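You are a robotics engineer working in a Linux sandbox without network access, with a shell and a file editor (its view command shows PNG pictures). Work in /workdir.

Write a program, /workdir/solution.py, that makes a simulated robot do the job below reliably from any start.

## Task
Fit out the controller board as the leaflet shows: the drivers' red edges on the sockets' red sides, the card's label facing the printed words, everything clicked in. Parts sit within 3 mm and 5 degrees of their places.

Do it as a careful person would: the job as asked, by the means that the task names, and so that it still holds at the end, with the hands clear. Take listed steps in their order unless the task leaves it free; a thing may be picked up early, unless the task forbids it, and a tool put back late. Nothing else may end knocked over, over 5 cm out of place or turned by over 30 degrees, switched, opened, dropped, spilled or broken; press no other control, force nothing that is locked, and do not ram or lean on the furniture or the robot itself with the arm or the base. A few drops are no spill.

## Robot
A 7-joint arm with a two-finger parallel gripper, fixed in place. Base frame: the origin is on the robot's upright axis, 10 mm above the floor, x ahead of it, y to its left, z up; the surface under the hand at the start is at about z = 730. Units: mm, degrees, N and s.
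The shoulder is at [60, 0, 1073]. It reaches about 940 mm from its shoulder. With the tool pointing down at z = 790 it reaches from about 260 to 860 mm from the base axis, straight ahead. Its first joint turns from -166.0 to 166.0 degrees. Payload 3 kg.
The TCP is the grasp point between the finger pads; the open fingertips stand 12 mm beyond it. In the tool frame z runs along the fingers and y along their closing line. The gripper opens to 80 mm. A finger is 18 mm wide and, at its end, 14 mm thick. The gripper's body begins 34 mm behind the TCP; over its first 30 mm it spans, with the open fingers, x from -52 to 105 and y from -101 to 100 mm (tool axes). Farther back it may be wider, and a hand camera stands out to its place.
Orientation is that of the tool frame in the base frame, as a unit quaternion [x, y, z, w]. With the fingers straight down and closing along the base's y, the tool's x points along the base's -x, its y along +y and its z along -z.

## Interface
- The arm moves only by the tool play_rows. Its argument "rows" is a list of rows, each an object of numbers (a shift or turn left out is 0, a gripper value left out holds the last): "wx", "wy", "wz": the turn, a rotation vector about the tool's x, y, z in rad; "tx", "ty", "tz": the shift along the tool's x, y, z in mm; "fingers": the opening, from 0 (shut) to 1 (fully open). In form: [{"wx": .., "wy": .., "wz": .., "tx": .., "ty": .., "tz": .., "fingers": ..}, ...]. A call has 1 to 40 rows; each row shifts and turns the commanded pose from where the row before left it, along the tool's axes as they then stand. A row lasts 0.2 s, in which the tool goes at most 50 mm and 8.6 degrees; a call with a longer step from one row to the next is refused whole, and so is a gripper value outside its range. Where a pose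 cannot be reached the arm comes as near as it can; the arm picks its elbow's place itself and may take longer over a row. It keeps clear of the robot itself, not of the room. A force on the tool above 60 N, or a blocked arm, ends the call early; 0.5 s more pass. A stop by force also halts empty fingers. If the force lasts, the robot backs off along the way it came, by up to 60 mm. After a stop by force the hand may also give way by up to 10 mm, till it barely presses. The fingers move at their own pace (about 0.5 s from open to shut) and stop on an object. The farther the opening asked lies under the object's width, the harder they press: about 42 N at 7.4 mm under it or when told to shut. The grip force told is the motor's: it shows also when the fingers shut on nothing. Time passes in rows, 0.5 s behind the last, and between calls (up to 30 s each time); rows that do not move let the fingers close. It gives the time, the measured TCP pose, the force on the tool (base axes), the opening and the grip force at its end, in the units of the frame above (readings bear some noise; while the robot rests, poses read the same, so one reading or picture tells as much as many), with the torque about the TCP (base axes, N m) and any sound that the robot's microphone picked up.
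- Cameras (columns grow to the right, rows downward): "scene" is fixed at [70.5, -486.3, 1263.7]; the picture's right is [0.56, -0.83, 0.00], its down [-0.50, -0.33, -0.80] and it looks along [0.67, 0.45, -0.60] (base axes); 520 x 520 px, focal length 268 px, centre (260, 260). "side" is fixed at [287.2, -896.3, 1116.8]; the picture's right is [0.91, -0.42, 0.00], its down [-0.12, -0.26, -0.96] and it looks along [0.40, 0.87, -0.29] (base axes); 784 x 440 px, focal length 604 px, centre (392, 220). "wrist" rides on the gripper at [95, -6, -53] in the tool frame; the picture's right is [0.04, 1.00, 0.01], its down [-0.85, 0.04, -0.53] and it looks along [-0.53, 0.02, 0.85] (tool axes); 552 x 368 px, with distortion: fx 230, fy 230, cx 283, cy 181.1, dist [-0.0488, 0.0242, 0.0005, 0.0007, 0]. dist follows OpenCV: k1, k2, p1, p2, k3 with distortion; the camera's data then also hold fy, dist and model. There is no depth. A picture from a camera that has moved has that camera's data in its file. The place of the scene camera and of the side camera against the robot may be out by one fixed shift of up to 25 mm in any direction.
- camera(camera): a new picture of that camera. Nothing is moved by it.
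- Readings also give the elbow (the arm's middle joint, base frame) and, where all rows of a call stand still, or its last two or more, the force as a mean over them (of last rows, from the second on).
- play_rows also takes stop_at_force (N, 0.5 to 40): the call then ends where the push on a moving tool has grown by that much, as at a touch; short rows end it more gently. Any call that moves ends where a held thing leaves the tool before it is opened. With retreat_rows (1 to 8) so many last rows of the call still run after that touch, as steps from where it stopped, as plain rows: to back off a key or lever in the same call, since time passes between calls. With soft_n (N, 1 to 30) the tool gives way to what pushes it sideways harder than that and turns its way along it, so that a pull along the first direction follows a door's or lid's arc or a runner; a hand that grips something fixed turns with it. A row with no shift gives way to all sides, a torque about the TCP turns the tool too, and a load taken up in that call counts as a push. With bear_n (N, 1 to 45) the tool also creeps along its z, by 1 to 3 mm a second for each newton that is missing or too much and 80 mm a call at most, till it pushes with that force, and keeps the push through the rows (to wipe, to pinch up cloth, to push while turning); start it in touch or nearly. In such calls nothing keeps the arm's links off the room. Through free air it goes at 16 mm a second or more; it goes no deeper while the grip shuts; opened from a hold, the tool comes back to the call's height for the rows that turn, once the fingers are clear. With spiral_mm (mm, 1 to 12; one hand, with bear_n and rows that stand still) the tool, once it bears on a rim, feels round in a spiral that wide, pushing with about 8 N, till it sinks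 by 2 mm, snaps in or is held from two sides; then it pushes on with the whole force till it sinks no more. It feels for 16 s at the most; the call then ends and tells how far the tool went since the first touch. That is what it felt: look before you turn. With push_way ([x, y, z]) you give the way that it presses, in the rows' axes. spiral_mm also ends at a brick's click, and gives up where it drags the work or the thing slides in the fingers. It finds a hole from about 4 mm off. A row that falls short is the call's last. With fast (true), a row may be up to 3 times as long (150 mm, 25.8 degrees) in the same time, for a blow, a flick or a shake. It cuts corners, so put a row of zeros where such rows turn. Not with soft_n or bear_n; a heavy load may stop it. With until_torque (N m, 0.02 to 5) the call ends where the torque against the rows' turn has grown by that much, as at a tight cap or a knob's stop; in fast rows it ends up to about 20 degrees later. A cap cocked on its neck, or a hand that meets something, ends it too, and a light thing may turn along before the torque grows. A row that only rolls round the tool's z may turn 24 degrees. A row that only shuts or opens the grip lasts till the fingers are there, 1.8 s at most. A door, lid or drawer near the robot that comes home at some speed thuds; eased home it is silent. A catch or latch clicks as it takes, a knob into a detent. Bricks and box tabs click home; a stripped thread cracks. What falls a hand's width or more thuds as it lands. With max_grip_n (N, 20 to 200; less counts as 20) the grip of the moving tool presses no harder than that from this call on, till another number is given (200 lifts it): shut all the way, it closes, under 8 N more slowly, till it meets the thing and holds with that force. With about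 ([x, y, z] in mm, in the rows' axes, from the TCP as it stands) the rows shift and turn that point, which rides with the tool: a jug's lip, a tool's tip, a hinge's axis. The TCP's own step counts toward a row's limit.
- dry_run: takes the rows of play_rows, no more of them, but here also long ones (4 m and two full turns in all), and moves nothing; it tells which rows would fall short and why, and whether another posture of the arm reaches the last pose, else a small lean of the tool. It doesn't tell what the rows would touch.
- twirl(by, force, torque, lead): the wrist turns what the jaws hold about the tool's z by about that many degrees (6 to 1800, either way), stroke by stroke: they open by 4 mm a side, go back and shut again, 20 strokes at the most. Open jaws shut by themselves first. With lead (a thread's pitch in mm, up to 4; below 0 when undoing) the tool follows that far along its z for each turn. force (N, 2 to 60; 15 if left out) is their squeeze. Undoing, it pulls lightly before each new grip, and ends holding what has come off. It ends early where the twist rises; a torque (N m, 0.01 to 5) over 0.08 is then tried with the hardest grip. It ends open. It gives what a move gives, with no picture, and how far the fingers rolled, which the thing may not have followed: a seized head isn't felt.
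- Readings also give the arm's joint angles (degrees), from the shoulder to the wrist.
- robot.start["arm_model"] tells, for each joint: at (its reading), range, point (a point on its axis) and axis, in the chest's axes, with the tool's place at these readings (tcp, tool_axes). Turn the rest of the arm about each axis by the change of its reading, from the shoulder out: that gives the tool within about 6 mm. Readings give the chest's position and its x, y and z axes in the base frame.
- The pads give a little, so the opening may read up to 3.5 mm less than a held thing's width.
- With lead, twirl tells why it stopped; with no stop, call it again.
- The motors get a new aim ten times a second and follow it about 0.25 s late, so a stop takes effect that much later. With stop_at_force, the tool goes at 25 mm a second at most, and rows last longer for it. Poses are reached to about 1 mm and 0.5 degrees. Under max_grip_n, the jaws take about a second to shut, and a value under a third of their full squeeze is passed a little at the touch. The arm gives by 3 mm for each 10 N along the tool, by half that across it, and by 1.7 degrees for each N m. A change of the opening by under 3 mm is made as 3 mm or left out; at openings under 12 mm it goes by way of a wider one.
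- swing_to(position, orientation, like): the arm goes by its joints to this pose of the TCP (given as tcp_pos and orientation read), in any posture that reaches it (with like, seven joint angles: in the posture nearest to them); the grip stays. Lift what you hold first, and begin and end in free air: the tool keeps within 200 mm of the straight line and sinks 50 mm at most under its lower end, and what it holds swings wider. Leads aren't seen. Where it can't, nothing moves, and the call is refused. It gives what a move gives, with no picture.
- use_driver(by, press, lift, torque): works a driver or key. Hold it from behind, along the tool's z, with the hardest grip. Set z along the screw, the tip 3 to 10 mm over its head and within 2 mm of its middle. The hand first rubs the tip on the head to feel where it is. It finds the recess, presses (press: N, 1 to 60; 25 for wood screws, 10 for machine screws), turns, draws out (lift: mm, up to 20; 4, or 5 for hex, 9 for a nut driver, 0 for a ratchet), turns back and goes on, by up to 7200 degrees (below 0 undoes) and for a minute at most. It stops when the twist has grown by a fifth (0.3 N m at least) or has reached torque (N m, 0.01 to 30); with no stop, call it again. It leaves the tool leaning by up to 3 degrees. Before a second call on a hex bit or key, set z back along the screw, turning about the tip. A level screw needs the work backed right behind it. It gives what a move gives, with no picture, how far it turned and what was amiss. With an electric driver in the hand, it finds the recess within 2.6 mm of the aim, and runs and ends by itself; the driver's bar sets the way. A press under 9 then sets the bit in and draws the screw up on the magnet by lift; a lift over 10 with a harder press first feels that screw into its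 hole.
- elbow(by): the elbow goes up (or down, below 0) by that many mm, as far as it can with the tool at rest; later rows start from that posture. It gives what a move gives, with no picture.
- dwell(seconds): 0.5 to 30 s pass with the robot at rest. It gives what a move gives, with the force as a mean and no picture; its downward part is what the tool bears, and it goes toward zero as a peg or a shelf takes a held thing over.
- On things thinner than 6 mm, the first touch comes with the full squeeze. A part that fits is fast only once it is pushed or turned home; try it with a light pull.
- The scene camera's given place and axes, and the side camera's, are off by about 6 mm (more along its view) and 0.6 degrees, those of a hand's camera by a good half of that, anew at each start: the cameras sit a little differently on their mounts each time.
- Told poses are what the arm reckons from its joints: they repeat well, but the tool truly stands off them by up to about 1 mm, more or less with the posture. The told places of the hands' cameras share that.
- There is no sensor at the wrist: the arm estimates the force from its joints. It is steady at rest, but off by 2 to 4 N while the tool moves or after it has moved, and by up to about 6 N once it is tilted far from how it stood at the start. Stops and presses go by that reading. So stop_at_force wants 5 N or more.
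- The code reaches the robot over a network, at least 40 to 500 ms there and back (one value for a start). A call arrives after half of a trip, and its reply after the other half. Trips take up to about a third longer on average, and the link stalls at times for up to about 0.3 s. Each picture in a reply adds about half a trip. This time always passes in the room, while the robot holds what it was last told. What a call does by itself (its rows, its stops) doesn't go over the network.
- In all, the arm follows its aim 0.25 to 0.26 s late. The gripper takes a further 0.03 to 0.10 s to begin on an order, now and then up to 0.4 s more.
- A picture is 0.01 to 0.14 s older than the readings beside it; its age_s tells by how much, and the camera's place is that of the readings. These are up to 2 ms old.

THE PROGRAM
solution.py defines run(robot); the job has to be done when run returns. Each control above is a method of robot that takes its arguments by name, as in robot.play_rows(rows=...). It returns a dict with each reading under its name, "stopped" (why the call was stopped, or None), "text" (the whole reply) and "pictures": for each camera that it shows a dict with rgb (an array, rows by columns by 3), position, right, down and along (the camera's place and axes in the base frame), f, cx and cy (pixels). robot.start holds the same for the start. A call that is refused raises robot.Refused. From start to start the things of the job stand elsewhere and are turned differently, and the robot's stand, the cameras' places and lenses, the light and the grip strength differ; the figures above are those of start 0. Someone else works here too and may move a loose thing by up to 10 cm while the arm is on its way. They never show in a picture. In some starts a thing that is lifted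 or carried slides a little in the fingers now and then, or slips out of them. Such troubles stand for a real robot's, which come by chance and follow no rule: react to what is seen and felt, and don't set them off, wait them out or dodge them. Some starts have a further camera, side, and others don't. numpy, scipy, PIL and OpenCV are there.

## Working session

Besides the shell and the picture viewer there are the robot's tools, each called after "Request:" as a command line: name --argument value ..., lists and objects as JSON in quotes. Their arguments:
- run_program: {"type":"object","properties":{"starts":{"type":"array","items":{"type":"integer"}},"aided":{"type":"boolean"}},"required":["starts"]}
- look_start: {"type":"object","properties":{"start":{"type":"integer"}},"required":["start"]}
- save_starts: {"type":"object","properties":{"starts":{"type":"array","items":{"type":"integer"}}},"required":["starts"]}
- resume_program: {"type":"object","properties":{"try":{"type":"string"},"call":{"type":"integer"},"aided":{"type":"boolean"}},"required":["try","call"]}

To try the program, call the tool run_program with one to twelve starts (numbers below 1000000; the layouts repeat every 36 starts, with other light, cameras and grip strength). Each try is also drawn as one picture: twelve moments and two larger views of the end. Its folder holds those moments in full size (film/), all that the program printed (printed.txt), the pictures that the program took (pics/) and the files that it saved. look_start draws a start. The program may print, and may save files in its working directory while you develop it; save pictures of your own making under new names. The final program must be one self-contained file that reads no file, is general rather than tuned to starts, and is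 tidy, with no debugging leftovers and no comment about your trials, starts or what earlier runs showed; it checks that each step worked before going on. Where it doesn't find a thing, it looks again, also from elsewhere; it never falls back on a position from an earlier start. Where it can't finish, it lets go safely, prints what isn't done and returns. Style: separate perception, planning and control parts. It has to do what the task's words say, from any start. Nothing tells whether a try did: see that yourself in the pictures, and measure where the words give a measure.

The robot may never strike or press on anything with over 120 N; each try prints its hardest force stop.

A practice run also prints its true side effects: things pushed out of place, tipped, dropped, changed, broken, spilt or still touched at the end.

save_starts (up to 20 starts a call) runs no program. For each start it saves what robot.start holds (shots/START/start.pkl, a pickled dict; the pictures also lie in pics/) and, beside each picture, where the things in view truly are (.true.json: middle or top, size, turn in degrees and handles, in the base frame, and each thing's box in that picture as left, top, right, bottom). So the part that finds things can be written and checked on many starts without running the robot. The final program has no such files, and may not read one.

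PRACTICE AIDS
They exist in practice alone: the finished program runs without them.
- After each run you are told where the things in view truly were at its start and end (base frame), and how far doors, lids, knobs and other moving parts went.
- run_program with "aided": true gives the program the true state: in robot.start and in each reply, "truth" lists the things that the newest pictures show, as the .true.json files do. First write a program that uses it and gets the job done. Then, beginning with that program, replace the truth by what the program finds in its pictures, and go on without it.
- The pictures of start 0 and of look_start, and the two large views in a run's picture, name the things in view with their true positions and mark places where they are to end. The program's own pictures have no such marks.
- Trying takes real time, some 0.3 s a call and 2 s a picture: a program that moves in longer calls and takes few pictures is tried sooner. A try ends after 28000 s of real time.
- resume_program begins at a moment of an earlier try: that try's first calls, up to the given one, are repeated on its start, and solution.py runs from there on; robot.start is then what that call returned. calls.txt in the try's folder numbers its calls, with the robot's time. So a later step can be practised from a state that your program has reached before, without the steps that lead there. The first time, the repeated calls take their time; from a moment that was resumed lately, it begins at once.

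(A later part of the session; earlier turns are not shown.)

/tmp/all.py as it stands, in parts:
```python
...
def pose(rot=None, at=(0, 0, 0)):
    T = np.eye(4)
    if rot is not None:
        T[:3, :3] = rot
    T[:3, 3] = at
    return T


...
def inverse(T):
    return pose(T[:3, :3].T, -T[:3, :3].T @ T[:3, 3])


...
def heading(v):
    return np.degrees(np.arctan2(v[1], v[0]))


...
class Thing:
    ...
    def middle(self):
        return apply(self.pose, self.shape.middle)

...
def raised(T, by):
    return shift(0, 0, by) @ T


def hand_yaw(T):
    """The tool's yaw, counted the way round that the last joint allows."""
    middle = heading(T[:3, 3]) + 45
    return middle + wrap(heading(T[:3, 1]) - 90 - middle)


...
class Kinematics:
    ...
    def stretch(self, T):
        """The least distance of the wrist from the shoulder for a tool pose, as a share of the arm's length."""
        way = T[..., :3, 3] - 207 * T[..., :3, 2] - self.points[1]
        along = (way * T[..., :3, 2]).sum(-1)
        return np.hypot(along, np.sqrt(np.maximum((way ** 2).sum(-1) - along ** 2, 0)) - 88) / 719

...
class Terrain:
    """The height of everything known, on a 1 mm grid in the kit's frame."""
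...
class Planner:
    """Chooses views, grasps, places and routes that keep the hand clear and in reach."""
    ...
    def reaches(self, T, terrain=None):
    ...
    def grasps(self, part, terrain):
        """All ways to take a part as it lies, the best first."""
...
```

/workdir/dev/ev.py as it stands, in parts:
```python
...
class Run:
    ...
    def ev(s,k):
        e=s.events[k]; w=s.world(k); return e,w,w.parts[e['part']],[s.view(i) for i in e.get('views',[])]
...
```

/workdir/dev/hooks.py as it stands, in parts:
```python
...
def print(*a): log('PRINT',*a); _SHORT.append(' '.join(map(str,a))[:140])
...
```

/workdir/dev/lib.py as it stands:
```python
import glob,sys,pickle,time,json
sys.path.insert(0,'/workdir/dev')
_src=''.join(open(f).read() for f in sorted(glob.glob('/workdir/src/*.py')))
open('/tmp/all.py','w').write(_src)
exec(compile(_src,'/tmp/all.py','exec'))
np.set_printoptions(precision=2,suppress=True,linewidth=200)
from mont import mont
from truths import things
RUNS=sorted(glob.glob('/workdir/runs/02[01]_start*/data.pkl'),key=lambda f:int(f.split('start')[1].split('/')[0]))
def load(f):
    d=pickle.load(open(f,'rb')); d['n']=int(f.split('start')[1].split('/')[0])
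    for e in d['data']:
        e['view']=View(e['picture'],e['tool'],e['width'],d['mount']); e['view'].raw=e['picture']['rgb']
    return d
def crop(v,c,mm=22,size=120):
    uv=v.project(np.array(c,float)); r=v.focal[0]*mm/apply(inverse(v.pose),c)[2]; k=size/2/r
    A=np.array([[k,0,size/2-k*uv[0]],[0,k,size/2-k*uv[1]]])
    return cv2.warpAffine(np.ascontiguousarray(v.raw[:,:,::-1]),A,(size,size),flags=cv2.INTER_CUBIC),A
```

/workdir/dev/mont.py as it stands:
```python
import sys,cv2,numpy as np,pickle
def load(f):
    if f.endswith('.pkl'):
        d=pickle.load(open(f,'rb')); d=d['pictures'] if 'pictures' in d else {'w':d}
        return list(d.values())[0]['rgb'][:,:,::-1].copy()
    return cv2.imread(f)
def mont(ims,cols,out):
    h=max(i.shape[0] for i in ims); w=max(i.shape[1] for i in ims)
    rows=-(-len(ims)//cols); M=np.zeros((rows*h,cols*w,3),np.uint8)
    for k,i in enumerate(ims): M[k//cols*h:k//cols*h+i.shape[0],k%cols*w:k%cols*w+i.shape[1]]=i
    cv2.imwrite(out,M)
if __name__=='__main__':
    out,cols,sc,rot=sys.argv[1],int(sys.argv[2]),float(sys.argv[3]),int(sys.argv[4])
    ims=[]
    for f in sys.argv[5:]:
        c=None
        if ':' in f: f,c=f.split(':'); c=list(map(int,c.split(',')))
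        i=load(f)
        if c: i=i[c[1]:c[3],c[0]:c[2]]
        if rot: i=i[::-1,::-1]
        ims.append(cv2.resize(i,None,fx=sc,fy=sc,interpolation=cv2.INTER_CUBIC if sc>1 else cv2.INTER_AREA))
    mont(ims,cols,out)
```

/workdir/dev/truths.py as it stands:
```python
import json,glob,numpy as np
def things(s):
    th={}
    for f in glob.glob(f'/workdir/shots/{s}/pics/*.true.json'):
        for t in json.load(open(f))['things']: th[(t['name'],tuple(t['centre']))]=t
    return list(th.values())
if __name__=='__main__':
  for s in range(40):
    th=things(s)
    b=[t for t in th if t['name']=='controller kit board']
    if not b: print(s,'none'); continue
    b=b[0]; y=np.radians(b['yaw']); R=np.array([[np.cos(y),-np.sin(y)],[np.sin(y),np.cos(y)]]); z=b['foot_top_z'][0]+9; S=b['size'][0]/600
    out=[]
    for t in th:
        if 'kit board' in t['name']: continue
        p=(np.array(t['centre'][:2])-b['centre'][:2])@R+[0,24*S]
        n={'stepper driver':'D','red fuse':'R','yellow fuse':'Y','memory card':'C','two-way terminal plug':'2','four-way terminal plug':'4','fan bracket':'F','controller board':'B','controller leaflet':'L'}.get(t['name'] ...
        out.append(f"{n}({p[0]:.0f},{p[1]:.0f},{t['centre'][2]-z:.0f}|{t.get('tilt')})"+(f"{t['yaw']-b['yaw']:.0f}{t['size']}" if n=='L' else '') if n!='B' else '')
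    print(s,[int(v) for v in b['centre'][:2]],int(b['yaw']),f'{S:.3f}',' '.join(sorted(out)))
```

```bash
cd /workdir && cat src/35_world.py; cat dev/why.py; cat dev/ev.py
```

```text
def find_leaflet(views, kit, table):
    """The pose of the leaflet behind the kit: where its eight pictures show as dark patches."""
    cell = 7
    sheet = floor_grid((210, 120), cell) + [0, 130, 0]
    template = np.float32(np.any([(np.abs(sheet[..., :2] - (x, y)) < (w / 2, h / 2)).all(-1)
                                  for x, y, w, h in LEAFLET_PICTURES], 0))
    template -= template.mean()
    strip = floor_grid((650, 120), cell) + [0, 130, 0]
    inks = []
    for view in views:
        grey = view.rgb.mean(-1) + 5
        paper = cv2.morphologyEx(grey, cv2.MORPH_CLOSE, np.ones((61, 61), np.uint8))
        inks.append(np.float32((np.clip(1 - grey / paper, 0, 0.3) - 0.12) * view.clear))
    best = (-np.inf, None)
    for y, yaw in itertools.product(range(125, 330, 5), range(-21, 22, 2)):
        foot = kit @ shift(100, y, table - kit[2, 3]) @ turn(EZ, yaw)
        points = apply(foot @ turn(EX, LEAFLET_SLOPE), strip)
        likeness = cv2.matchTemplate(sum(view.sample(view.project(points), ink) for view, ink in zip(views, inks)),
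                                     template, cv2.TM_CCORR)[0]
        if likeness.max() > best[0]:
            best = (likeness.max(), foot @ shift(cell * (likeness.argmax() - len(likeness) // 2), 0, 0))
    return best[1]


def best_views(views, point, count):
    """Near views of a point from different sides."""
    left, chosen = [view for view in views if view.sees(point + 12 * sphere_points(8)).mean() > 0.7], []
    while left and len(chosen) < count:
        chosen.append(max(left, key=lambda view: min([35] + [angle(view.eye - point, other.eye - point) for other in chosen])
                          / np.linalg.norm(view.eye - point) ** 2))
        left.remove(chosen[-1])
    return chosen


class World:
    """What is known of the things on the table."""

    def __init__(self, views, kit, scale):
        self.scale, self.table = scale, kit[2, 3] - 9 * scale
        self.palette = Palette(views, kit, scale)
        self.kit, self.board = Thing(Shape(draw_kit(), scale, 2.5), kit), Thing(Shape(draw_controller(), scale, 2.0), kit)
        self.leaflet, self.heaps = Thing(Shape(draw_leaflet(), 1.0, 50)), None
        self.parts, self.seats = list_kit(scale)

    def known(self, *but):
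        things = (self.kit, self.board, self.leaflet, self.heaps, *self.parts)
        return [thing for thing in things if thing and thing.pose is not None and thing not in but]

    def loose(self, *but):
        return [part for part in self.parts if part.pose is not None and not part.seated and part not in but]

    def levels(self, part):
        """Heights at which a part's foot may rest: on the table, on the wood, in or on its holder."""
        return [self.table + self.scale * z for z in (0, 9, *{"fan": [18.7], "fuse": [10.5]}.get(part.kind, []))]

    def stands(self, kind):
        """Poses of a part in the kit's holders for its kind."""
        return [self.kit.pose @ shift(self.scale * np.array(at)) for at in {"fuse": FUSE_STANDS, "card": [CARD_STAND]}.get(kind, [])]

    def home(self, seat):
        return self.board.pose @ seat.home

    def slots(self, part):
        """Poses of a part in the holders and the free seats that take it."""
        return self.stands(part.kind) + [self.home(seat) for seat in self.seats if seat.shape is part.shape and not seat.part]

    def beyond(self, thing, point):
        """How far a point lies outside the ground plan of the kit or the controller; below 0 it lies inside."""
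        local, (low, high) = apply(inverse(thing.pose), point), thing.shape.boxes[0]
        return np.maximum(low - local, local - high)[:2].max()

    def move_kit(self, T):
        """Slide the kit over the table to the place and heading of T, with the parts on it."""
        T = shift(*T[:2, 3], self.kit.pose[2, 3]) @ turn(EZ, heading(T[:3, 0]))
        for part in self.parts:
            if part.pose is not None and self.beyond(self.kit, part.middle) < 0:
                part.pose = T @ inverse(self.kit.pose) @ part.pose
        self.kit.pose = self.board.pose = T

    def follow(self, views, point):
        """Follow a slide of the kit, with all that lies on it, by its edges round a point. Tells whether they show."""
        parts = [(part.pose, part.shape.boxes) for part in self.parts if part.pose is not None]
        near, far = (self.board, self.kit) if self.beyond(self.board, point) < 10 else (self.kit, self.board)
        for leeway in (8, 24):
            slide, score = find_slide(views, (near, far), point, leeway, parts)
            T, share = fit_edges(views, near.shape, slide @ near.pose, (2.5, 1.5), (1, 1, 0.01, 0.001, 0.001, 0.3),
                                 others=[(slide @ far.pose, far.shape.boxes), *parts])
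            self.last = score, share
            if score > 0.06 and share > 0.35:
                self.move_kit(T)
                return True
        return False


class Survey:
    """Where, seen from many views, colours show that nothing known accounts for."""
    GRID = 4

    def __init__(self, views, world, colours, around=None, half=(600, 330)):
        self.views, self.world = views, world
        self.floor = floor_grid(half, self.GRID) + (0 if around is None else apply(inverse(world.kit.pose), around) * [1, 1, 0])
        self.points = apply(world.kit.pose, self.floor + np.arange(-6, 37, 6)[:, None, None, None] * EZ)
        self.layers, self.pixels, self.weights = [], [], []
        for view in views:
            evidence = Evidence(view, world, world.known(), (view.eye[2] - world.table) / view.focal[0])
            layers = {colour: np.maximum(evidence.of(colour), 0) ** 2 for colour in colours} | {None: evidence.strange()}
            self.layers.append({key: cv2.GaussianBlur(np.uint8(255 * layer), (0, 0), 2)[::2, ::2].copy() for key, layer in layers.items()})
            shown = evidence.open[::2, ::2]
            pixels = [np.ravel_multi_index(np.array(view.pixel(view.project(level))) // 2, shown.shape) for level in self.points]
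            self.pixels.append(np.array(pixels, np.min_scalar_type(shown.size)))
            self.weights.append(np.float16([1e4 / ((level - view.eye) ** 2).sum(-1) for level in self.points]) * shown.flat[self.pixels[-1]])

    def votes(self, colour):
        votes, total = np.float32(0), np.float32(0.05)
        for layers, pixels, weight in zip(self.layers, self.pixels, map(np.float32, self.weights)):
            votes, total = votes + weight * layers[colour].ravel()[pixels], total + weight
        return votes / (255 * total)

    def strike_out(self, thing):
        for view, layers in zip(self.views, self.layers) if thing.pose is not None else ():
            mask = view.cover(thing.pose, thing.shape.boxes, 7)[::2, ::2]
            for layer in layers.values():
                layer[mask] = 0

    def places(self, part, count):
        """The points where a part's colour shows most."""
        votes = self.votes(part.colour)
        flat = votes.max(0)
        labels, _ = ndimage.label(flat > 0.3)
        too_large = (np.bincount(labels.ravel())[labels] > 16 * (part.shape.radius / self.GRID) ** 2) & (labels > 0)
        flat = ndimage.gaussian_filter(flat * ~ndimage.binary_dilation(too_large, iterations=2), 11 if part.kind == "fan" else 0.7)
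        peaks = sorted(map(tuple, np.argwhere((flat == ndimage.maximum_filter(flat, 7)) & (flat > 0.015))), key=lambda at: -flat[at])
        points = (self.points[3 if part.kind == "fan" else votes[:, row, column].argmax(), row, column] for row, column in peaks)
        return list(itertools.islice((point for point in points if len(best_views(self.views, point, 2)) > 1), count))

    def sight(self, part, count):
        """The best fit of a part at the places where its colour shows most, or None."""
        sightings = []
        for point in self.places(part, count):
            sightings.append(Finder(best_views(self.views, point, 4), self.world, part, point).search())
            if sightings[-1].merit > LEAST_MERIT[part.kind] + 0.2:
                break
        return max(sightings, key=lambda sighting: sighting.merit, default=None)

    def heaps(self):
        """Large unknown things, such as a cloth, as steps that rise toward their middle."""
        labels, _ = ndimage.label(ndimage.binary_opening(self.votes(None)[0] > 0.6, iterations=2))
        large = ndimage.binary_fill_holes((labels > 0) & (np.bincount(labels.ravel())[labels] * self.GRID ** 2 > 2500))
        inside, blocks = ndimage.distance_transform_edt(ndimage.binary_dilation(large, iterations=2)) * self.GRID, []
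        for (depth, height), row in itertools.product(((0, 30), (14, 60), (30, 90)), range(0, len(inside), 3)):
            for (run,) in ndimage.find_objects(ndimage.label(inside[row] > depth)[0]):
                low, high = self.floor[row, run.start], self.floor[row, run.stop - 1]
                blocks.append((None, np.array([low - [2, 6, 9], high + [2, 6, height - 9]])))
        return Thing(Shape((blocks, []), 1.0), self.world.kit.pose) if blocks else Thing(None)


SEARCH_ORDER = ("teal", "blue", "orange", "navy", "red", "yellow")
LEAST_MERIT = {"driver": 0.95, "fuse": 1.05, "card": 0.9, "plug": 1.2, "fan": 1.0}


def red_side(views, world, seat):
    """-1 or 1: the side of a driver's socket, along the controller's x, that is red."""
    def redness(side):
        points = apply(world.board.pose, seat.home[:3, 3] + world.scale * np.array([(side * 3, y, -2.5) for y in (-6, 0, 6)]))
        return np.mean(np.concatenate([hues(view.rgb[view.pixel(view.project(points[view.sees(points)]))])[:, 0] for view in views]))

    return max((-1, 1), key=redness)


def colour_misses(views, world, part):
    """Whether the views show bare floor where a part is thought to be."""
    views = [view for view in views if view.sees(part.middle + 15 * sphere_points(8)).all() and np.linalg.norm(view.eye - part.middle) < 300]
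    if not views:
        return False
    score, area = PoseScore(views, world, world.known(part), part.shape, part.middle).at(part.pose)
    return score < -0.55 * area
from ev import *
def tilt(T): return np.degrees(np.arctan2(-T[2,0],-T[2,2]))
r=Run(sys.argv[1]); kin=Kinematics(r.d['start'])
for k in map(int,sys.argv[2:]):
    e,w,part,_=r.ev(k); P=Planner(kin,w); seat=w.seats[e['seat']]; terrain=Terrain(w,part)
    print('ev',k,part.kind,'at',apply(inverse(w.kit.pose),part.middle),'r',np.hypot(*part.middle[:2]),'resting',part.resting,'bench',[(apply(inverse(w.kit.pose),s)[:2].round().tolist(),round(y)) for s,y in P.bench[:3]],len(P.bench))
    G=P.grasps(part,terrain); S=[g for g in G if P.may_stand(part,g)]; print(len(G),'grasps',len(S),'may stand')
    for g in S[:int(__import__('os').environ.get('N',5))]:
        s=f'tilt {tilt(g.tool):.0f} yaw {hand_yaw(g.tool):.0f} bite {g.bite:.2f} reach {P.reaches(g.tool,terrain)} {P.reaches(raised(g.tool,60))}'
        if part.kind in('fuse','card'):
            for st in w.stands(part.kind):
                for way in (np.eye(4),HALF_TURN):
                    T=st@way@inverse(g.hold); s+=f' | lift {P.fits(T,g.width,g.width+10,2,terrain):.1f} {int(P.reaches(T,terrain))}{int(P.reaches(raised(T,60)))} sg {int(bool(P.seating_grasp(part,st@way,seat,terrain)))}'
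        else: s+=str(P.stand_place(part,g,seat,terrain) is not None)
        print(s)
    if angle(part.pose[:3,2],EZ)<14 or part.kind in('fuse',):
        at=part.pose if angle(part.pose[:3,2],EZ)<14 else w.stands(part.kind)[0]
        hold,width=seating_hold(part,w.scale)
        for hw,pw in itertools.product((np.eye(4),HALF_TURN),part.ways):
            T=at@pw@inverse(hold@hw); H=w.home(seat)@inverse(hold@hw)
            print('  sg fits %.1f %.1f'%(P.fits(T,width,width+11,2,terrain),P.fits(T,width,width+6,0,terrain)),'yaw %.0f'%hand_yaw(T),P.reaches(T,terrain),P.reaches(raised(T,70)),'home yaw %.0f'%hand_yaw(H),P.reaches(H))
from lib import *
class Run:
    def __init__(s,name):
        s.dir=glob.glob(f'/workdir/runs/{name}')[0]; s.d=d=pickle.load(open(s.dir+'/data.pkl','rb')); s.cache={}; s.events=d['events']
    def view(s,i):
        if i not in s.cache:
            e=s.d['views'][i]; p=dict(e['picture']); p['rgb']=cv2.imdecode(p['rgb'],1)
            v=View(p,e['tool'],e['width'],s.d['mount']); v.raw=p['rgb']; v.i=i; v.truth=e['truth']; s.cache[i]=v
            if len(s.cache)>40: s.cache.pop(next(iter(s.cache)))
        return s.cache[i]
    def world(s,k):
        st=s.events[k]['state']; d=s.d
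        if not hasattr(s,'w'):
            w=World.__new__(World); w.scale,w.table=d['scale'],d['table']; w.palette=Palette.__new__(Palette); vars(w.palette).update(d['palette'])
            w.kit,w.board=Thing(Shape(draw_kit(),w.scale,2.5)),Thing(Shape(draw_controller(),w.scale,2.0)); w.leaflet=Thing(Shape(draw_leaflet(),1.0,50))
            w.parts,w.seats=list_kit(w.scale); s.w=w
        w=s.w; w.kit.pose,w.board.pose,w.leaflet.pose=st['kit'],st['board'],st['leaflet']
        w.heaps=Thing(Shape(([(None,b) for b in st['heaps'][0]],[]),1.0),st['heaps'][1]) if st['heaps'] else Thing(None)
        for p,(T,r,se) in zip(w.parts,st['parts']): p.pose,p.resting,p.seated=T,r,se
        for se,i in zip(w.seats,st.get('seats',[None]*11)): se.part=None if i is None else w.parts[i]
        return w
    def ev(s,k):
        e=s.events[k]; w=s.world(k); return e,w,w.parts[e['part']],[s.view(i) for i in e.get('views',[])]
def draw(v,shape,T,mm=22,size=200,col=(0,255,0),c=None,plain=False):
    im,A=crop(v,apply(T,shape.middle) if c is None else c,mm,size)
    if not plain:
        m=EdgeMatch(v,shape,T,1.5)
        for p in v.project(apply(T,m.points))@A[:,:2].T+A[:,2]: cv2.circle(im,tuple(np.int32(p*4)),2,col,-1,cv2.LINE_AA,2)
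    return im
def grid(ims,n,f='/tmp/o.png'):
    h,w=ims[0].shape[:2]; ims=list(ims)+[np.zeros_like(ims[0])]*(-len(ims)%n)
    cv2.imwrite(f,np.vstack([np.hstack(ims[i:i+n]) for i in range(0,len(ims),n)]))
def label(im,t): cv2.putText(im,str(t),(2,12),0,0.42,(255,255,255),2); cv2.putText(im,str(t),(2,12),0,0.42,(0,0,0),1); return im
if __name__=='__main__':
    r=Run(sys.argv[1]); ims=[]; plain='-p' in sys.argv
    for k in [int(a) for a in sys.argv[2:] if a[0]!='-']:
        e,w,part,vs=r.ev(k)
        for v in vs:
            T=v.tool@e['pose'] if e['what']=='hold' else e['pose']
            ims.append(label(draw(v,part.shape,T,max(22,part.shape.radius*1.3),240,plain=plain),f'e{k} v{v.i}'))
    grid(ims,min(len(ims),6 if len(ims)>8 else 4))
def overlay(v,w,things=None,k=1.3):
    im=cv2.resize(np.ascontiguousarray(v.raw[:,:,::-1]),None,fx=k,fy=k,interpolation=cv2.INTER_CUBIC)
    for t in things or (w.kit,w.board):
        m=EdgeMatch(v,t.shape,t.pose,1.5,[(o.pose,o.shape.boxes) for o in (w.kit,w.board) if o is not t])
        for p in (v.project(apply(t.pose,m.points))+.5)*k-.5: cv2.circle(im,tuple(np.int32(p*4)),2,(255,0,255),-1,cv2.LINE_AA,2)
    return label(im,f'v{v.i}')
def tru(v,w,name):
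    return [(apply(inverse(w.kit.pose),t['centre']).round(1),round(wrap(t['yaw']-heading(w.kit.pose[:3,0])),1),t.get('size'),t.get('tilt')) for t in v.truth if name in t['name']]
```

View /workdir/runs/030_start12/film.png

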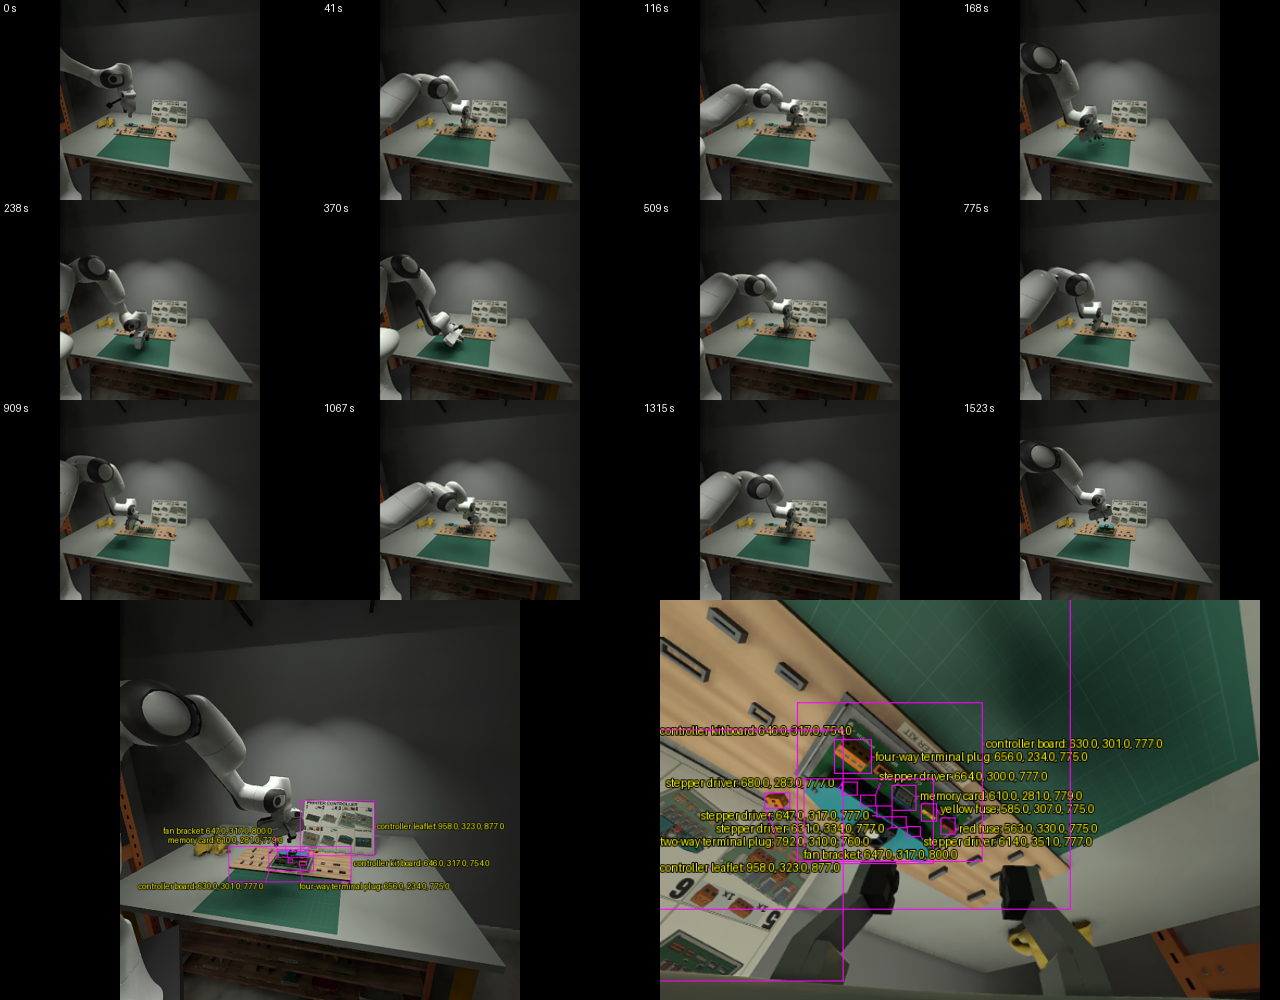

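```bash
cd /workdir/dev && cat > /tmp/a.py <<'E'
from ev import *
def tilt(T): return np.degrees(np.arctan2(-T[2,0],-T[2,2]))
r=Run('030_start12'); kin=Kinematics(r.d['start'])
e,w,part,_=r.ev(85); P=Planner(kin,w); seat=w.seats[e['seat']]; terrain=Terrain(w,part)
print(part.middle,np.hypot(*part.middle[:2]),heading(part.middle),'kit front',heading(w.kit.pose[:3,1]),'leaflet',(inverse(w.kit.pose)@w.leaflet.pose)[:3,3],heading((inverse(w.kit.pose)@w.leaflet.pose)[:3,0]))
print(part.pose[:3,:3].round(2))
G=P.grasps(part,terrain); print(len(G))
import collections
C=collections.OrderedDict()
for i,g in enumerate(G):
    k=(round(tilt(g.tool)),round(hand_yaw(g.tool)),round(g.width,1))
    if k not in C: C[k]=(i,round(g.merit,2),round(g.bite,2),round(float(kin.stretch(g.tool)),3),P.reaches(g.tool),P.reaches(g.tool,terrain),P.reaches(raised(g.tool,60)))
for k,v in C.items(): print(k,v)
E
./py /tmp/a.py; cat py; cat ed.py
```

```text
[791.54 307.39 760.67] 849.1310684092473 21.223073598804206 kit front 44.16821160028897 leaflet [211.6  154.6   -8.91] 0.9415385826998617
[[-0.07 -0.   -1.  ]
 [-1.   -0.    0.07]
 [-0.    1.   -0.  ]]
0
#!/bin/bash
PYTHONPATH=$PYTHONPATH:/workdir/dev OMP_NUM_THREADS=1 OPENBLAS_NUM_THREADS=1 exec python "$@"
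import sys
def sub(f,a,b,n=1):
    f='/workdir/'+f if '/' in f else __import__('glob').glob(f'/workdir/src/{f}*.py')[0]
    s=open(f).read(); assert s.count(a)>=1 and (n==0 or s.count(a)==n),(f,a[:60],s.count(a)); open(f,'w').write(s.replace(a,b))
def cut(f,a,z,b):
    """replace from a up to (not including) z"""
    f='/workdir/'+f if '/' in f else __import__('glob').glob(f'/workdir/src/{f}*.py')[0]
    s=open(f).read(); assert s.count(a)==1,(f,a,s.count(a)); i=s.index(a); j=s.index(z,i+1) if z else len(s); open(f,'w').write(s[:i]+b+s[j:])
```

```bash
cd /workdir && cat runs/030_start1/log.txt | cut -c1-400; cat runs/030_start1/printed.txt | cut -c1-600 | tail -30; head -8 runs/027_start1/log.txt | cut -c1-200
```

```text
[25 52s]     play_rows ["stopped in row 18: the force on the tool changed by as much as was asked; the commanded pose now lies on the row's line,"] F [1.8, 0.6, 1.2] w 0.0 q [ -10   47  -14   94   17   40 -123]
[25 52s]     lower 17.1 xy [ 0.1 -0.3] tilt -0 F [1.8 0.6 1.2]
[27 55s]     press 5 False h 15.9 F [-2.5  0.8  7.5]
[29 57s]     play_rows ['stopped in row 1: the force on the tool passed its limit at 60 N (the readings are from after the stop); the commanded p'] F [1.4, 0.6, 1.1] w 0.0 q [ -10   47  -14   94   17   39 -124]
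[29 57s] PRINT Stopped: stopped in row 1: the force on the tool passed its limit at 60 N (the readings are from after the stop); the commanded pose is now the measured one
[29 57s] PRINT Not done: nothing is fitted.
Stopped: stopped in row 1: force on tool passed its limit at 60 N (readings are from after stop); commanded pose is now  | Not done: nothing is fitted. [sim 57s real 87s cpu 12s calls 29 pics 10 rss 143]
[25 49s]     play_rows ["stopped in row 20: the force on the tool changed by as much as was asked; the commanded pose now lies on the row's line,"] F [1.8, 0.3, 1.5] w 0.0 q [  -9   47  -15   94   17 
[25 49s]     lower 16.5 xy [0.2 0. ] tilt -0 F [1.8 0.3 1.5]
[27 52s]     press 5 False h 15.5 F [-0.7 -0.5  6. ]
[29 54s] SEARCH ['driver', 'driver', 'driver', 'driver', 'driver', 'fuser', 'fusey', 'card', 'plug2', 'plug4', 'fan']
[37 76s]     swing_to [] F [0.0, -0.1, 0.2] w 79.4 q [-34  49  -1  69 -20  65 -73]
[43 94s]   follow [9, 7] True [-0.  0.] -0.01 sc 0.22 sh 0.86
[43 94s]   search fan ev 0 v [5, 10, 15, 11] at [-203.9   68.8   15.8] tilt 1 m 2.02 c 0.72 p 0.69 e 0.86 rest TRUE off [-0.  -0.6  0.9] tilt 1
[43 94s]   search driver ev 1 v [15, 10, 7, 9] at [-307.7  -27.    -2. ] tilt 104 m 1.55 c 0.35 p 0.49 e 0.85 rest TRUE off [ 0.5 -0.7  0.1] tilt 104
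```

View /workdir/runs/030_start1/film.png

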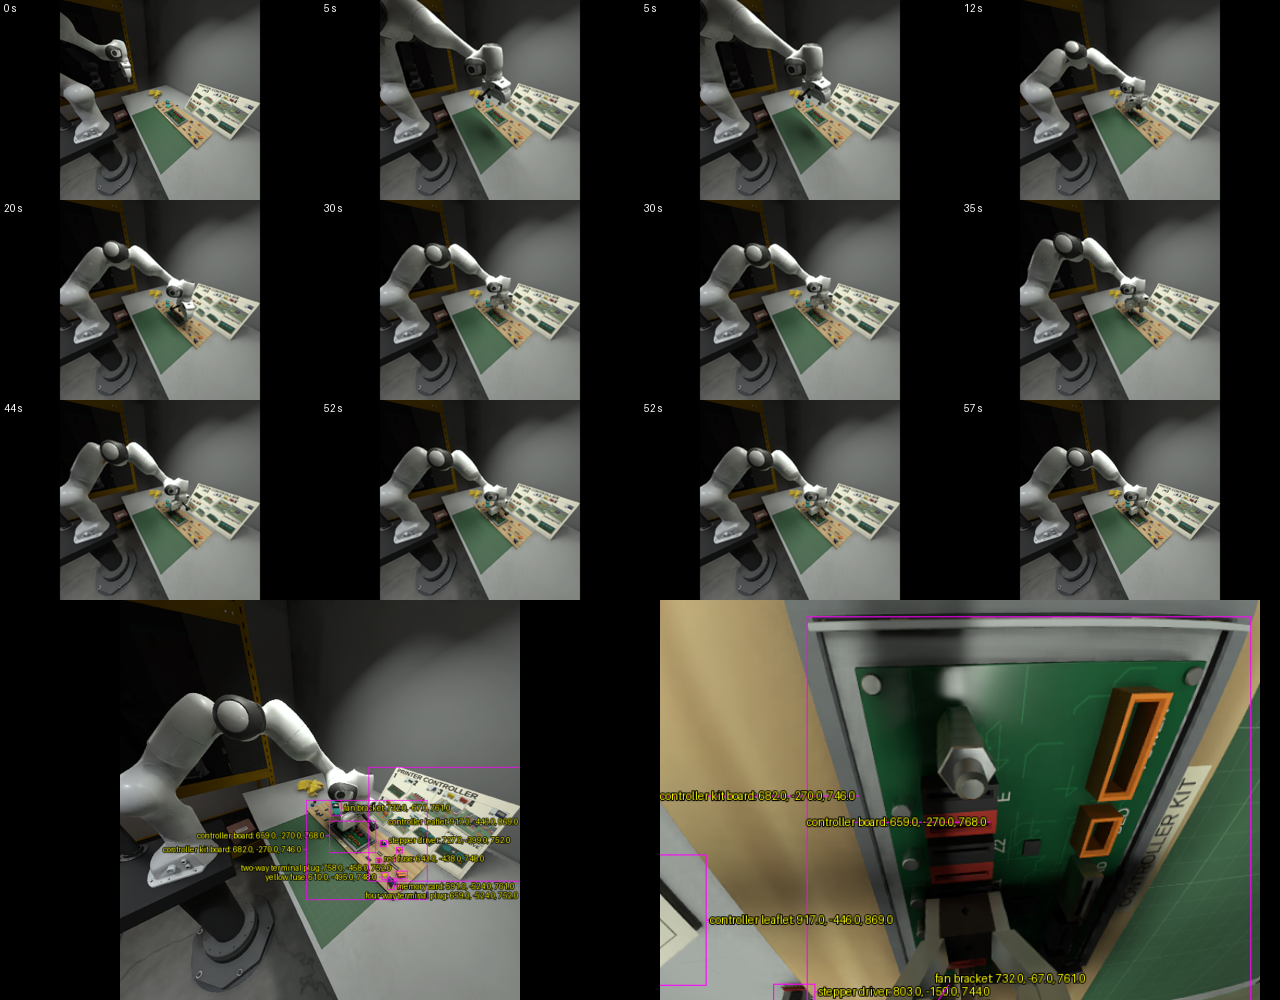

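```bash
cd /workdir && grep -B2 -A1 -H "passed its limit" runs/02[6-9]_*/log.txt runs/030_*/log.txt | sed -e 's/(the readings are.*commanded p//; s/runs\///; s/\/log.txt//; s/the force on the tool//; s/ q \[.*//' | cut -c1-150 | grep -B2 -A1 -v -E "heard|^--" | grep -E "passed" 
```

```text
030_start1:[29 57s]     play_rows ['stopped in row 1:  passed its limit at 60 N '] F [1.4, 0.6, 1.1] w 0.0
030_start1:[29 57s] PRINT Stopped: stopped in row 1:  passed its limit at 60 N ose is now the measured one
030_start12:[583 938s]     play_rows ['heard: snap', 'stopped in row 4:  passed its limit at 73 N '] F [-1.6, -2.3, 4.9] w 3.9
030_start12:[624 1005s]     play_rows ['heard: snap', 'stopped in row 4:  passed its limit at 64 N '] F [-1.6, 0.4, 4.9] w 0.9
030_start19:[464 732s]     play_rows ['heard: snap', 'stopped in row 4:  passed its limit at 60 N '] F [-1.2, -1.2, 2.4] w 3.5
030_start23:[498 771s]     play_rows ['heard: snap', 'stopped in row 3:  passed its limit at 60 N '] F [-1.7, 1.0, 1.8] w 3.5
```

```bash
cd /workdir && cat > solution.py <<'E'
def run(robot):
    s=robot.start
    print(s['tcp_pos'],s['wrist_force'],s['joint angles'],s['width'],s['gripper_force'])
    for rows in ([dict(tz=-13.5)]*4,[dict(tz=-5)]):
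        s=robot.play_rows(rows=rows)
        print(s['stopped'],s['tcp_pos'],s['wrist_force'],s['joint angles'])
E
```

```text
(no output)
```

Request:
resume_program --try "030_start1" --call 28 --aided true

```text
start 1: the program ran to its end; ended at 58 s after 2 calls; force stops 1, the hardest at 60 N; side effects: none; picture: runs/031_start1/film.png
truly, at the start (base frame, mm): stepper driver middle [638.0, 39.0, 744.0], turned -81.0 degrees; stepper driver middle [611.0, -59.0, 752.0], turned -17.0 degrees; stepper driver middle [668.0, 57.0, 746.0], turned 118.0 degrees; stepper driver middle [803.0, -150.0, 744.0], turned 86.0 degrees; stepper driver middle [727.0, -399.0, 752.0], turned -43.0 degrees; red fuse middle [643.0, -438.0, 748.0], turned 36.0 degrees; yellow fuse middle [610.0, -495.0, 748.0], turned 169.0 degrees; memory card middle [591.0, -524.0, 761.0], turned 71.0 degrees; two-way terminal plug middle [758.0, -458.0, 752.0], turned -101.0 degrees; four-way terminal plug middle [659.0, -524.0, 752.0], turned -30.0 degrees; fan bracket middle [732.0, -67.0, 761.0], turned 58.0 degrees
truly, at the end (base frame, mm): stepper driver middle [638.0, 39.0, 744.0], turned -81.0 degrees; stepper driver middle [611.0, -59.0, 752.0], turned -17.0 degrees; stepper driver middle [668.0, 57.0, 746.0], turned 118.0 degrees; stepper driver middle [803.0, -150.0, 744.0], turned 86.0 degrees; stepper driver middle [727.0, -399.0, 752.0], turned -43.0 degrees; red fuse middle [643.0, -438.0, 748.0], turned 36.0 degrees; yellow fuse middle [610.0, -495.0, 748.0], turned 169.0 degrees; memory card middle [591.0, -524.0, 761.0], turned 71.0 degrees; two-way terminal plug middle [758.0, -458.0, 752.0], turned -101.0 degrees; four-way terminal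 plug middle [659.0, -524.0, 752.0], turned -30.0 degrees; fan bracket middle [732.0, -67.0, 761.0], turned 58.0 degrees; controller board middle [659.0, -270.0, 768.0], turned -91.0 degrees; controller kit board middle [682.0, -270.0, 746.0], turned -91.0 degrees; controller leaflet middle [917.0, -446.0, 869.0], turned -91.0 degrees
[681.4, -270.4, 775.4] [1.8, 0.4, 0.9] [-10.4, 47.8, -14.7, 94.5, 17.0, 39.9, -124.4] 0.0 33.5
stopped in row 1: the force on the tool passed its limit at 60 N (the readings are from after the stop); the commanded pose is now the measured one [682.0, -270.0, 776.1] [1.4, 0.6, 1.1] [-10.3, 47.6, -14.7, 94.6, 17.0, 39.8, -124.4]
None [681.6, -269.9, 780.4] [1.4, 0.2, 0.5] [-10.3, 47.1, -14.8, 94.9, 16.8, 40.1, -124.3]
```

```bash
cd /workdir && cat > solution.py <<'E'
def run(robot):
    s=robot.start
    for rows in ([dict(tz=-0.5)],[dict(tz=-0.5)],[dict(tz=-0.5)],[dict(tz=-1)],[dict(tz=-1)],[dict(tz=-13.5)]*4):
        s=robot.play_rows(rows=rows)
        print(s['stopped'],s['tcp_pos'],s['wrist_force'],s['wrist_torque'],s['width'])
E
```

```text
(no output)
```

Request:
resume_program --try "030_start1" --call 28 --aided true

```text
start 1: the program ran to its end; ended at 63 s after 6 calls; force stops 1, the hardest at 60 N; side effects: none; picture: runs/032_start1/film.png
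truly, at the start (base frame, mm): stepper driver middle [638.0, 39.0, 744.0], turned -81.0 degrees; stepper driver middle [611.0, -59.0, 752.0], turned -17.0 degrees; stepper driver middle [668.0, 57.0, 746.0], turned 118.0 degrees; stepper driver middle [803.0, -150.0, 744.0], turned 86.0 degrees; stepper driver middle [727.0, -399.0, 752.0], turned -43.0 degrees; red fuse middle [643.0, -438.0, 748.0], turned 36.0 degrees; yellow fuse middle [610.0, -495.0, 748.0], turned 169.0 degrees; memory card middle [591.0, -524.0, 761.0], turned 71.0 degrees; two-way terminal plug middle [758.0, -458.0, 752.0], turned -101.0 degrees; four-way terminal plug middle [659.0, -524.0, 752.0], turned -30.0 degrees; fan bracket middle [732.0, -67.0, 761.0], turned 58.0 degrees
truly, at the end (base frame, mm): stepper driver middle [638.0, 39.0, 744.0], turned -81.0 degrees; stepper driver middle [611.0, -59.0, 752.0], turned -17.0 degrees; stepper driver middle [668.0, 57.0, 746.0], turned 118.0 degrees; stepper driver middle [803.0, -150.0, 744.0], turned 86.0 degrees; stepper driver middle [727.0, -399.0, 752.0], turned -43.0 degrees; red fuse middle [643.0, -438.0, 748.0], turned 36.0 degrees; yellow fuse middle [610.0, -495.0, 748.0], turned 169.0 degrees; memory card middle [591.0, -524.0, 761.0], turned 71.0 degrees; two-way terminal plug middle [758.0, -458.0, 752.0], turned -101.0 degrees; four-way terminal plug middle [659.0, -524.0, 752.0], turned -30.0 degrees; fan bracket middle [732.0, -67.0, 761.0], turned 58.0 degrees; controller board middle [659.0, -270.0, 768.0], turned -91.0 degrees; controller kit board middle [682.0, -270.0, 746.0], turned -91.0 degrees; controller leaflet middle [917.0, -446.0, 869.0], turned -91.0 degrees
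stopped in row 1: the force on the tool passed its limit at 60 N (the readings are from after the stop); the commanded pose is now the measured one [682.0, -270.0, 776.1] [1.4, 0.6, 1.1] [-0.31, -0.05, 0.03] 0.0
None [682.2, -270.2, 776.0] [1.4, 0.4, 1.1] [-0.3, 0.06, 0.04] 0.0
None [682.2, -270.2, 776.1] [1.5, 0.4, 1.1] [-0.3, 0.06, 0.05] 0.0
None [682.0, -270.1, 777.3] [1.4, 0.2, 1.1] [-0.32, 0.09, 0.12] 0.0
None [681.9, -270.1, 778.2] [1.3, -0.3, 1.1] [-0.22, 0.01, 0.17] 0.0
None [681.6, -270.1, 832.3] [1.6, 0.1, -0.7] [-0.16, 0.05, 0.03] 0.0
```

```bash
cd /workdir && ls dev shots; ls shots/24 shots/24/pics; cat dev/lib.py; cat dev/tl.py | head -40; python -c "
import json,glob
f=glob.glob('shots/24/pics/*scene*.true.json')[0]
for t in json.load(open(f)): print(t)
" | cut -c1-260
```

```text
dev:
base0.py
base1.py
board.pkl
collect.py
e1.py
e2.py
e3.py
ed.py
ev.py
exp2.py
exp_cal.py
exp_mech.py
exp_swing.py
fit_board.py
fit_parts.py
fit_parts2.py
geo.py
holds.py
hooks.py
hue.py
ins.py
jumps.py
lg
lib.py
mkworlds.py
mont.py
py
t1.py
t2.py
t_fit.py
t_hold.py
t_ik.py
t_plan.py
t_route.py
t_slide.py
t_survey.py
tl.py
truths.py
views.pkl
why.py
world0.pkl
world10.pkl
world12.pkl
world13.pkl
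world16.pkl
world19.pkl
world2.pkl
world33.pkl
world34.pkl
world8.pkl
world9.pkl

shots:
0
1
10
11
12
13
14
15
16
17
18
19
2
20
21
22
23
24
25
26
27
28
29
3
30
31
32
33
34
35
36
37
38
39
4
5
6
7
8
9
shots/24:
pics
start.pkl

shots/24/pics:
000_scene.json
000_scene.png
000_scene.true.json
000_side.json
000_side.png
000_side.true.json
000_wrist.json
000_wrist.png
000_wrist.true.json
import glob,sys,pickle,time,json
sys.path.insert(0,'/workdir/dev')
_src=''.join(open(f).read() for f in sorted(glob.glob('/workdir/src/*.py')))
open('/tmp/all.py','w').write(_src)
exec(compile(_src,'/tmp/all.py','exec'))
np.set_printoptions(precision=2,suppress=True,linewidth=200)
from mont import mont
from truths import things
RUNS=sorted(glob.glob('/workdir/runs/02[01]_start*/data.pkl'),key=lambda f:int(f.split('start')[1].split('/')[0]))
def load(f):
    d=pickle.load(open(f,'rb')); d['n']=int(f.split('start')[1].split('/')[0])
    for e in d['data']:
        e['view']=View(e['picture'],e['tool'],e['width'],d['mount']); e['view'].raw=e['picture']['rgb']
    return d
def crop(v,c,mm=22,size=120):
    uv=v.project(np.array(c,float)); r=v.focal[0]*mm/apply(inverse(v.pose),c)[2]; k=size/2/r
    A=np.array([[k,0,size/2-k*uv[0]],[0,k,size/2-k*uv[1]]])
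    return cv2.warpAffine(np.ascontiguousarray(v.raw[:,:,::-1]),A,(size,size),flags=cv2.INTER_CUBIC),A
import pickle,sys,glob,numpy as np
d=pickle.load(open(glob.glob(f'/workdir/runs/{sys.argv[1]}')[0]+'/data.pkl','rb')); last={}; thr=float(sys.argv[2])
for i,v in enumerate(d['views']):
    for t in v['truth'] or []:
        n=t['name']
        if any(k in n for k in sys.argv[3:]):
            s=np.array([*t['centre'],t['yaw'],t.get('tilt') or 0])
            if n not in last or np.abs(s-last[n]).max()>thr: print(f"v{i} c{v['call']} {n[:14]}",s.astype(int).tolist()); last[n]=s
time_s
things
```

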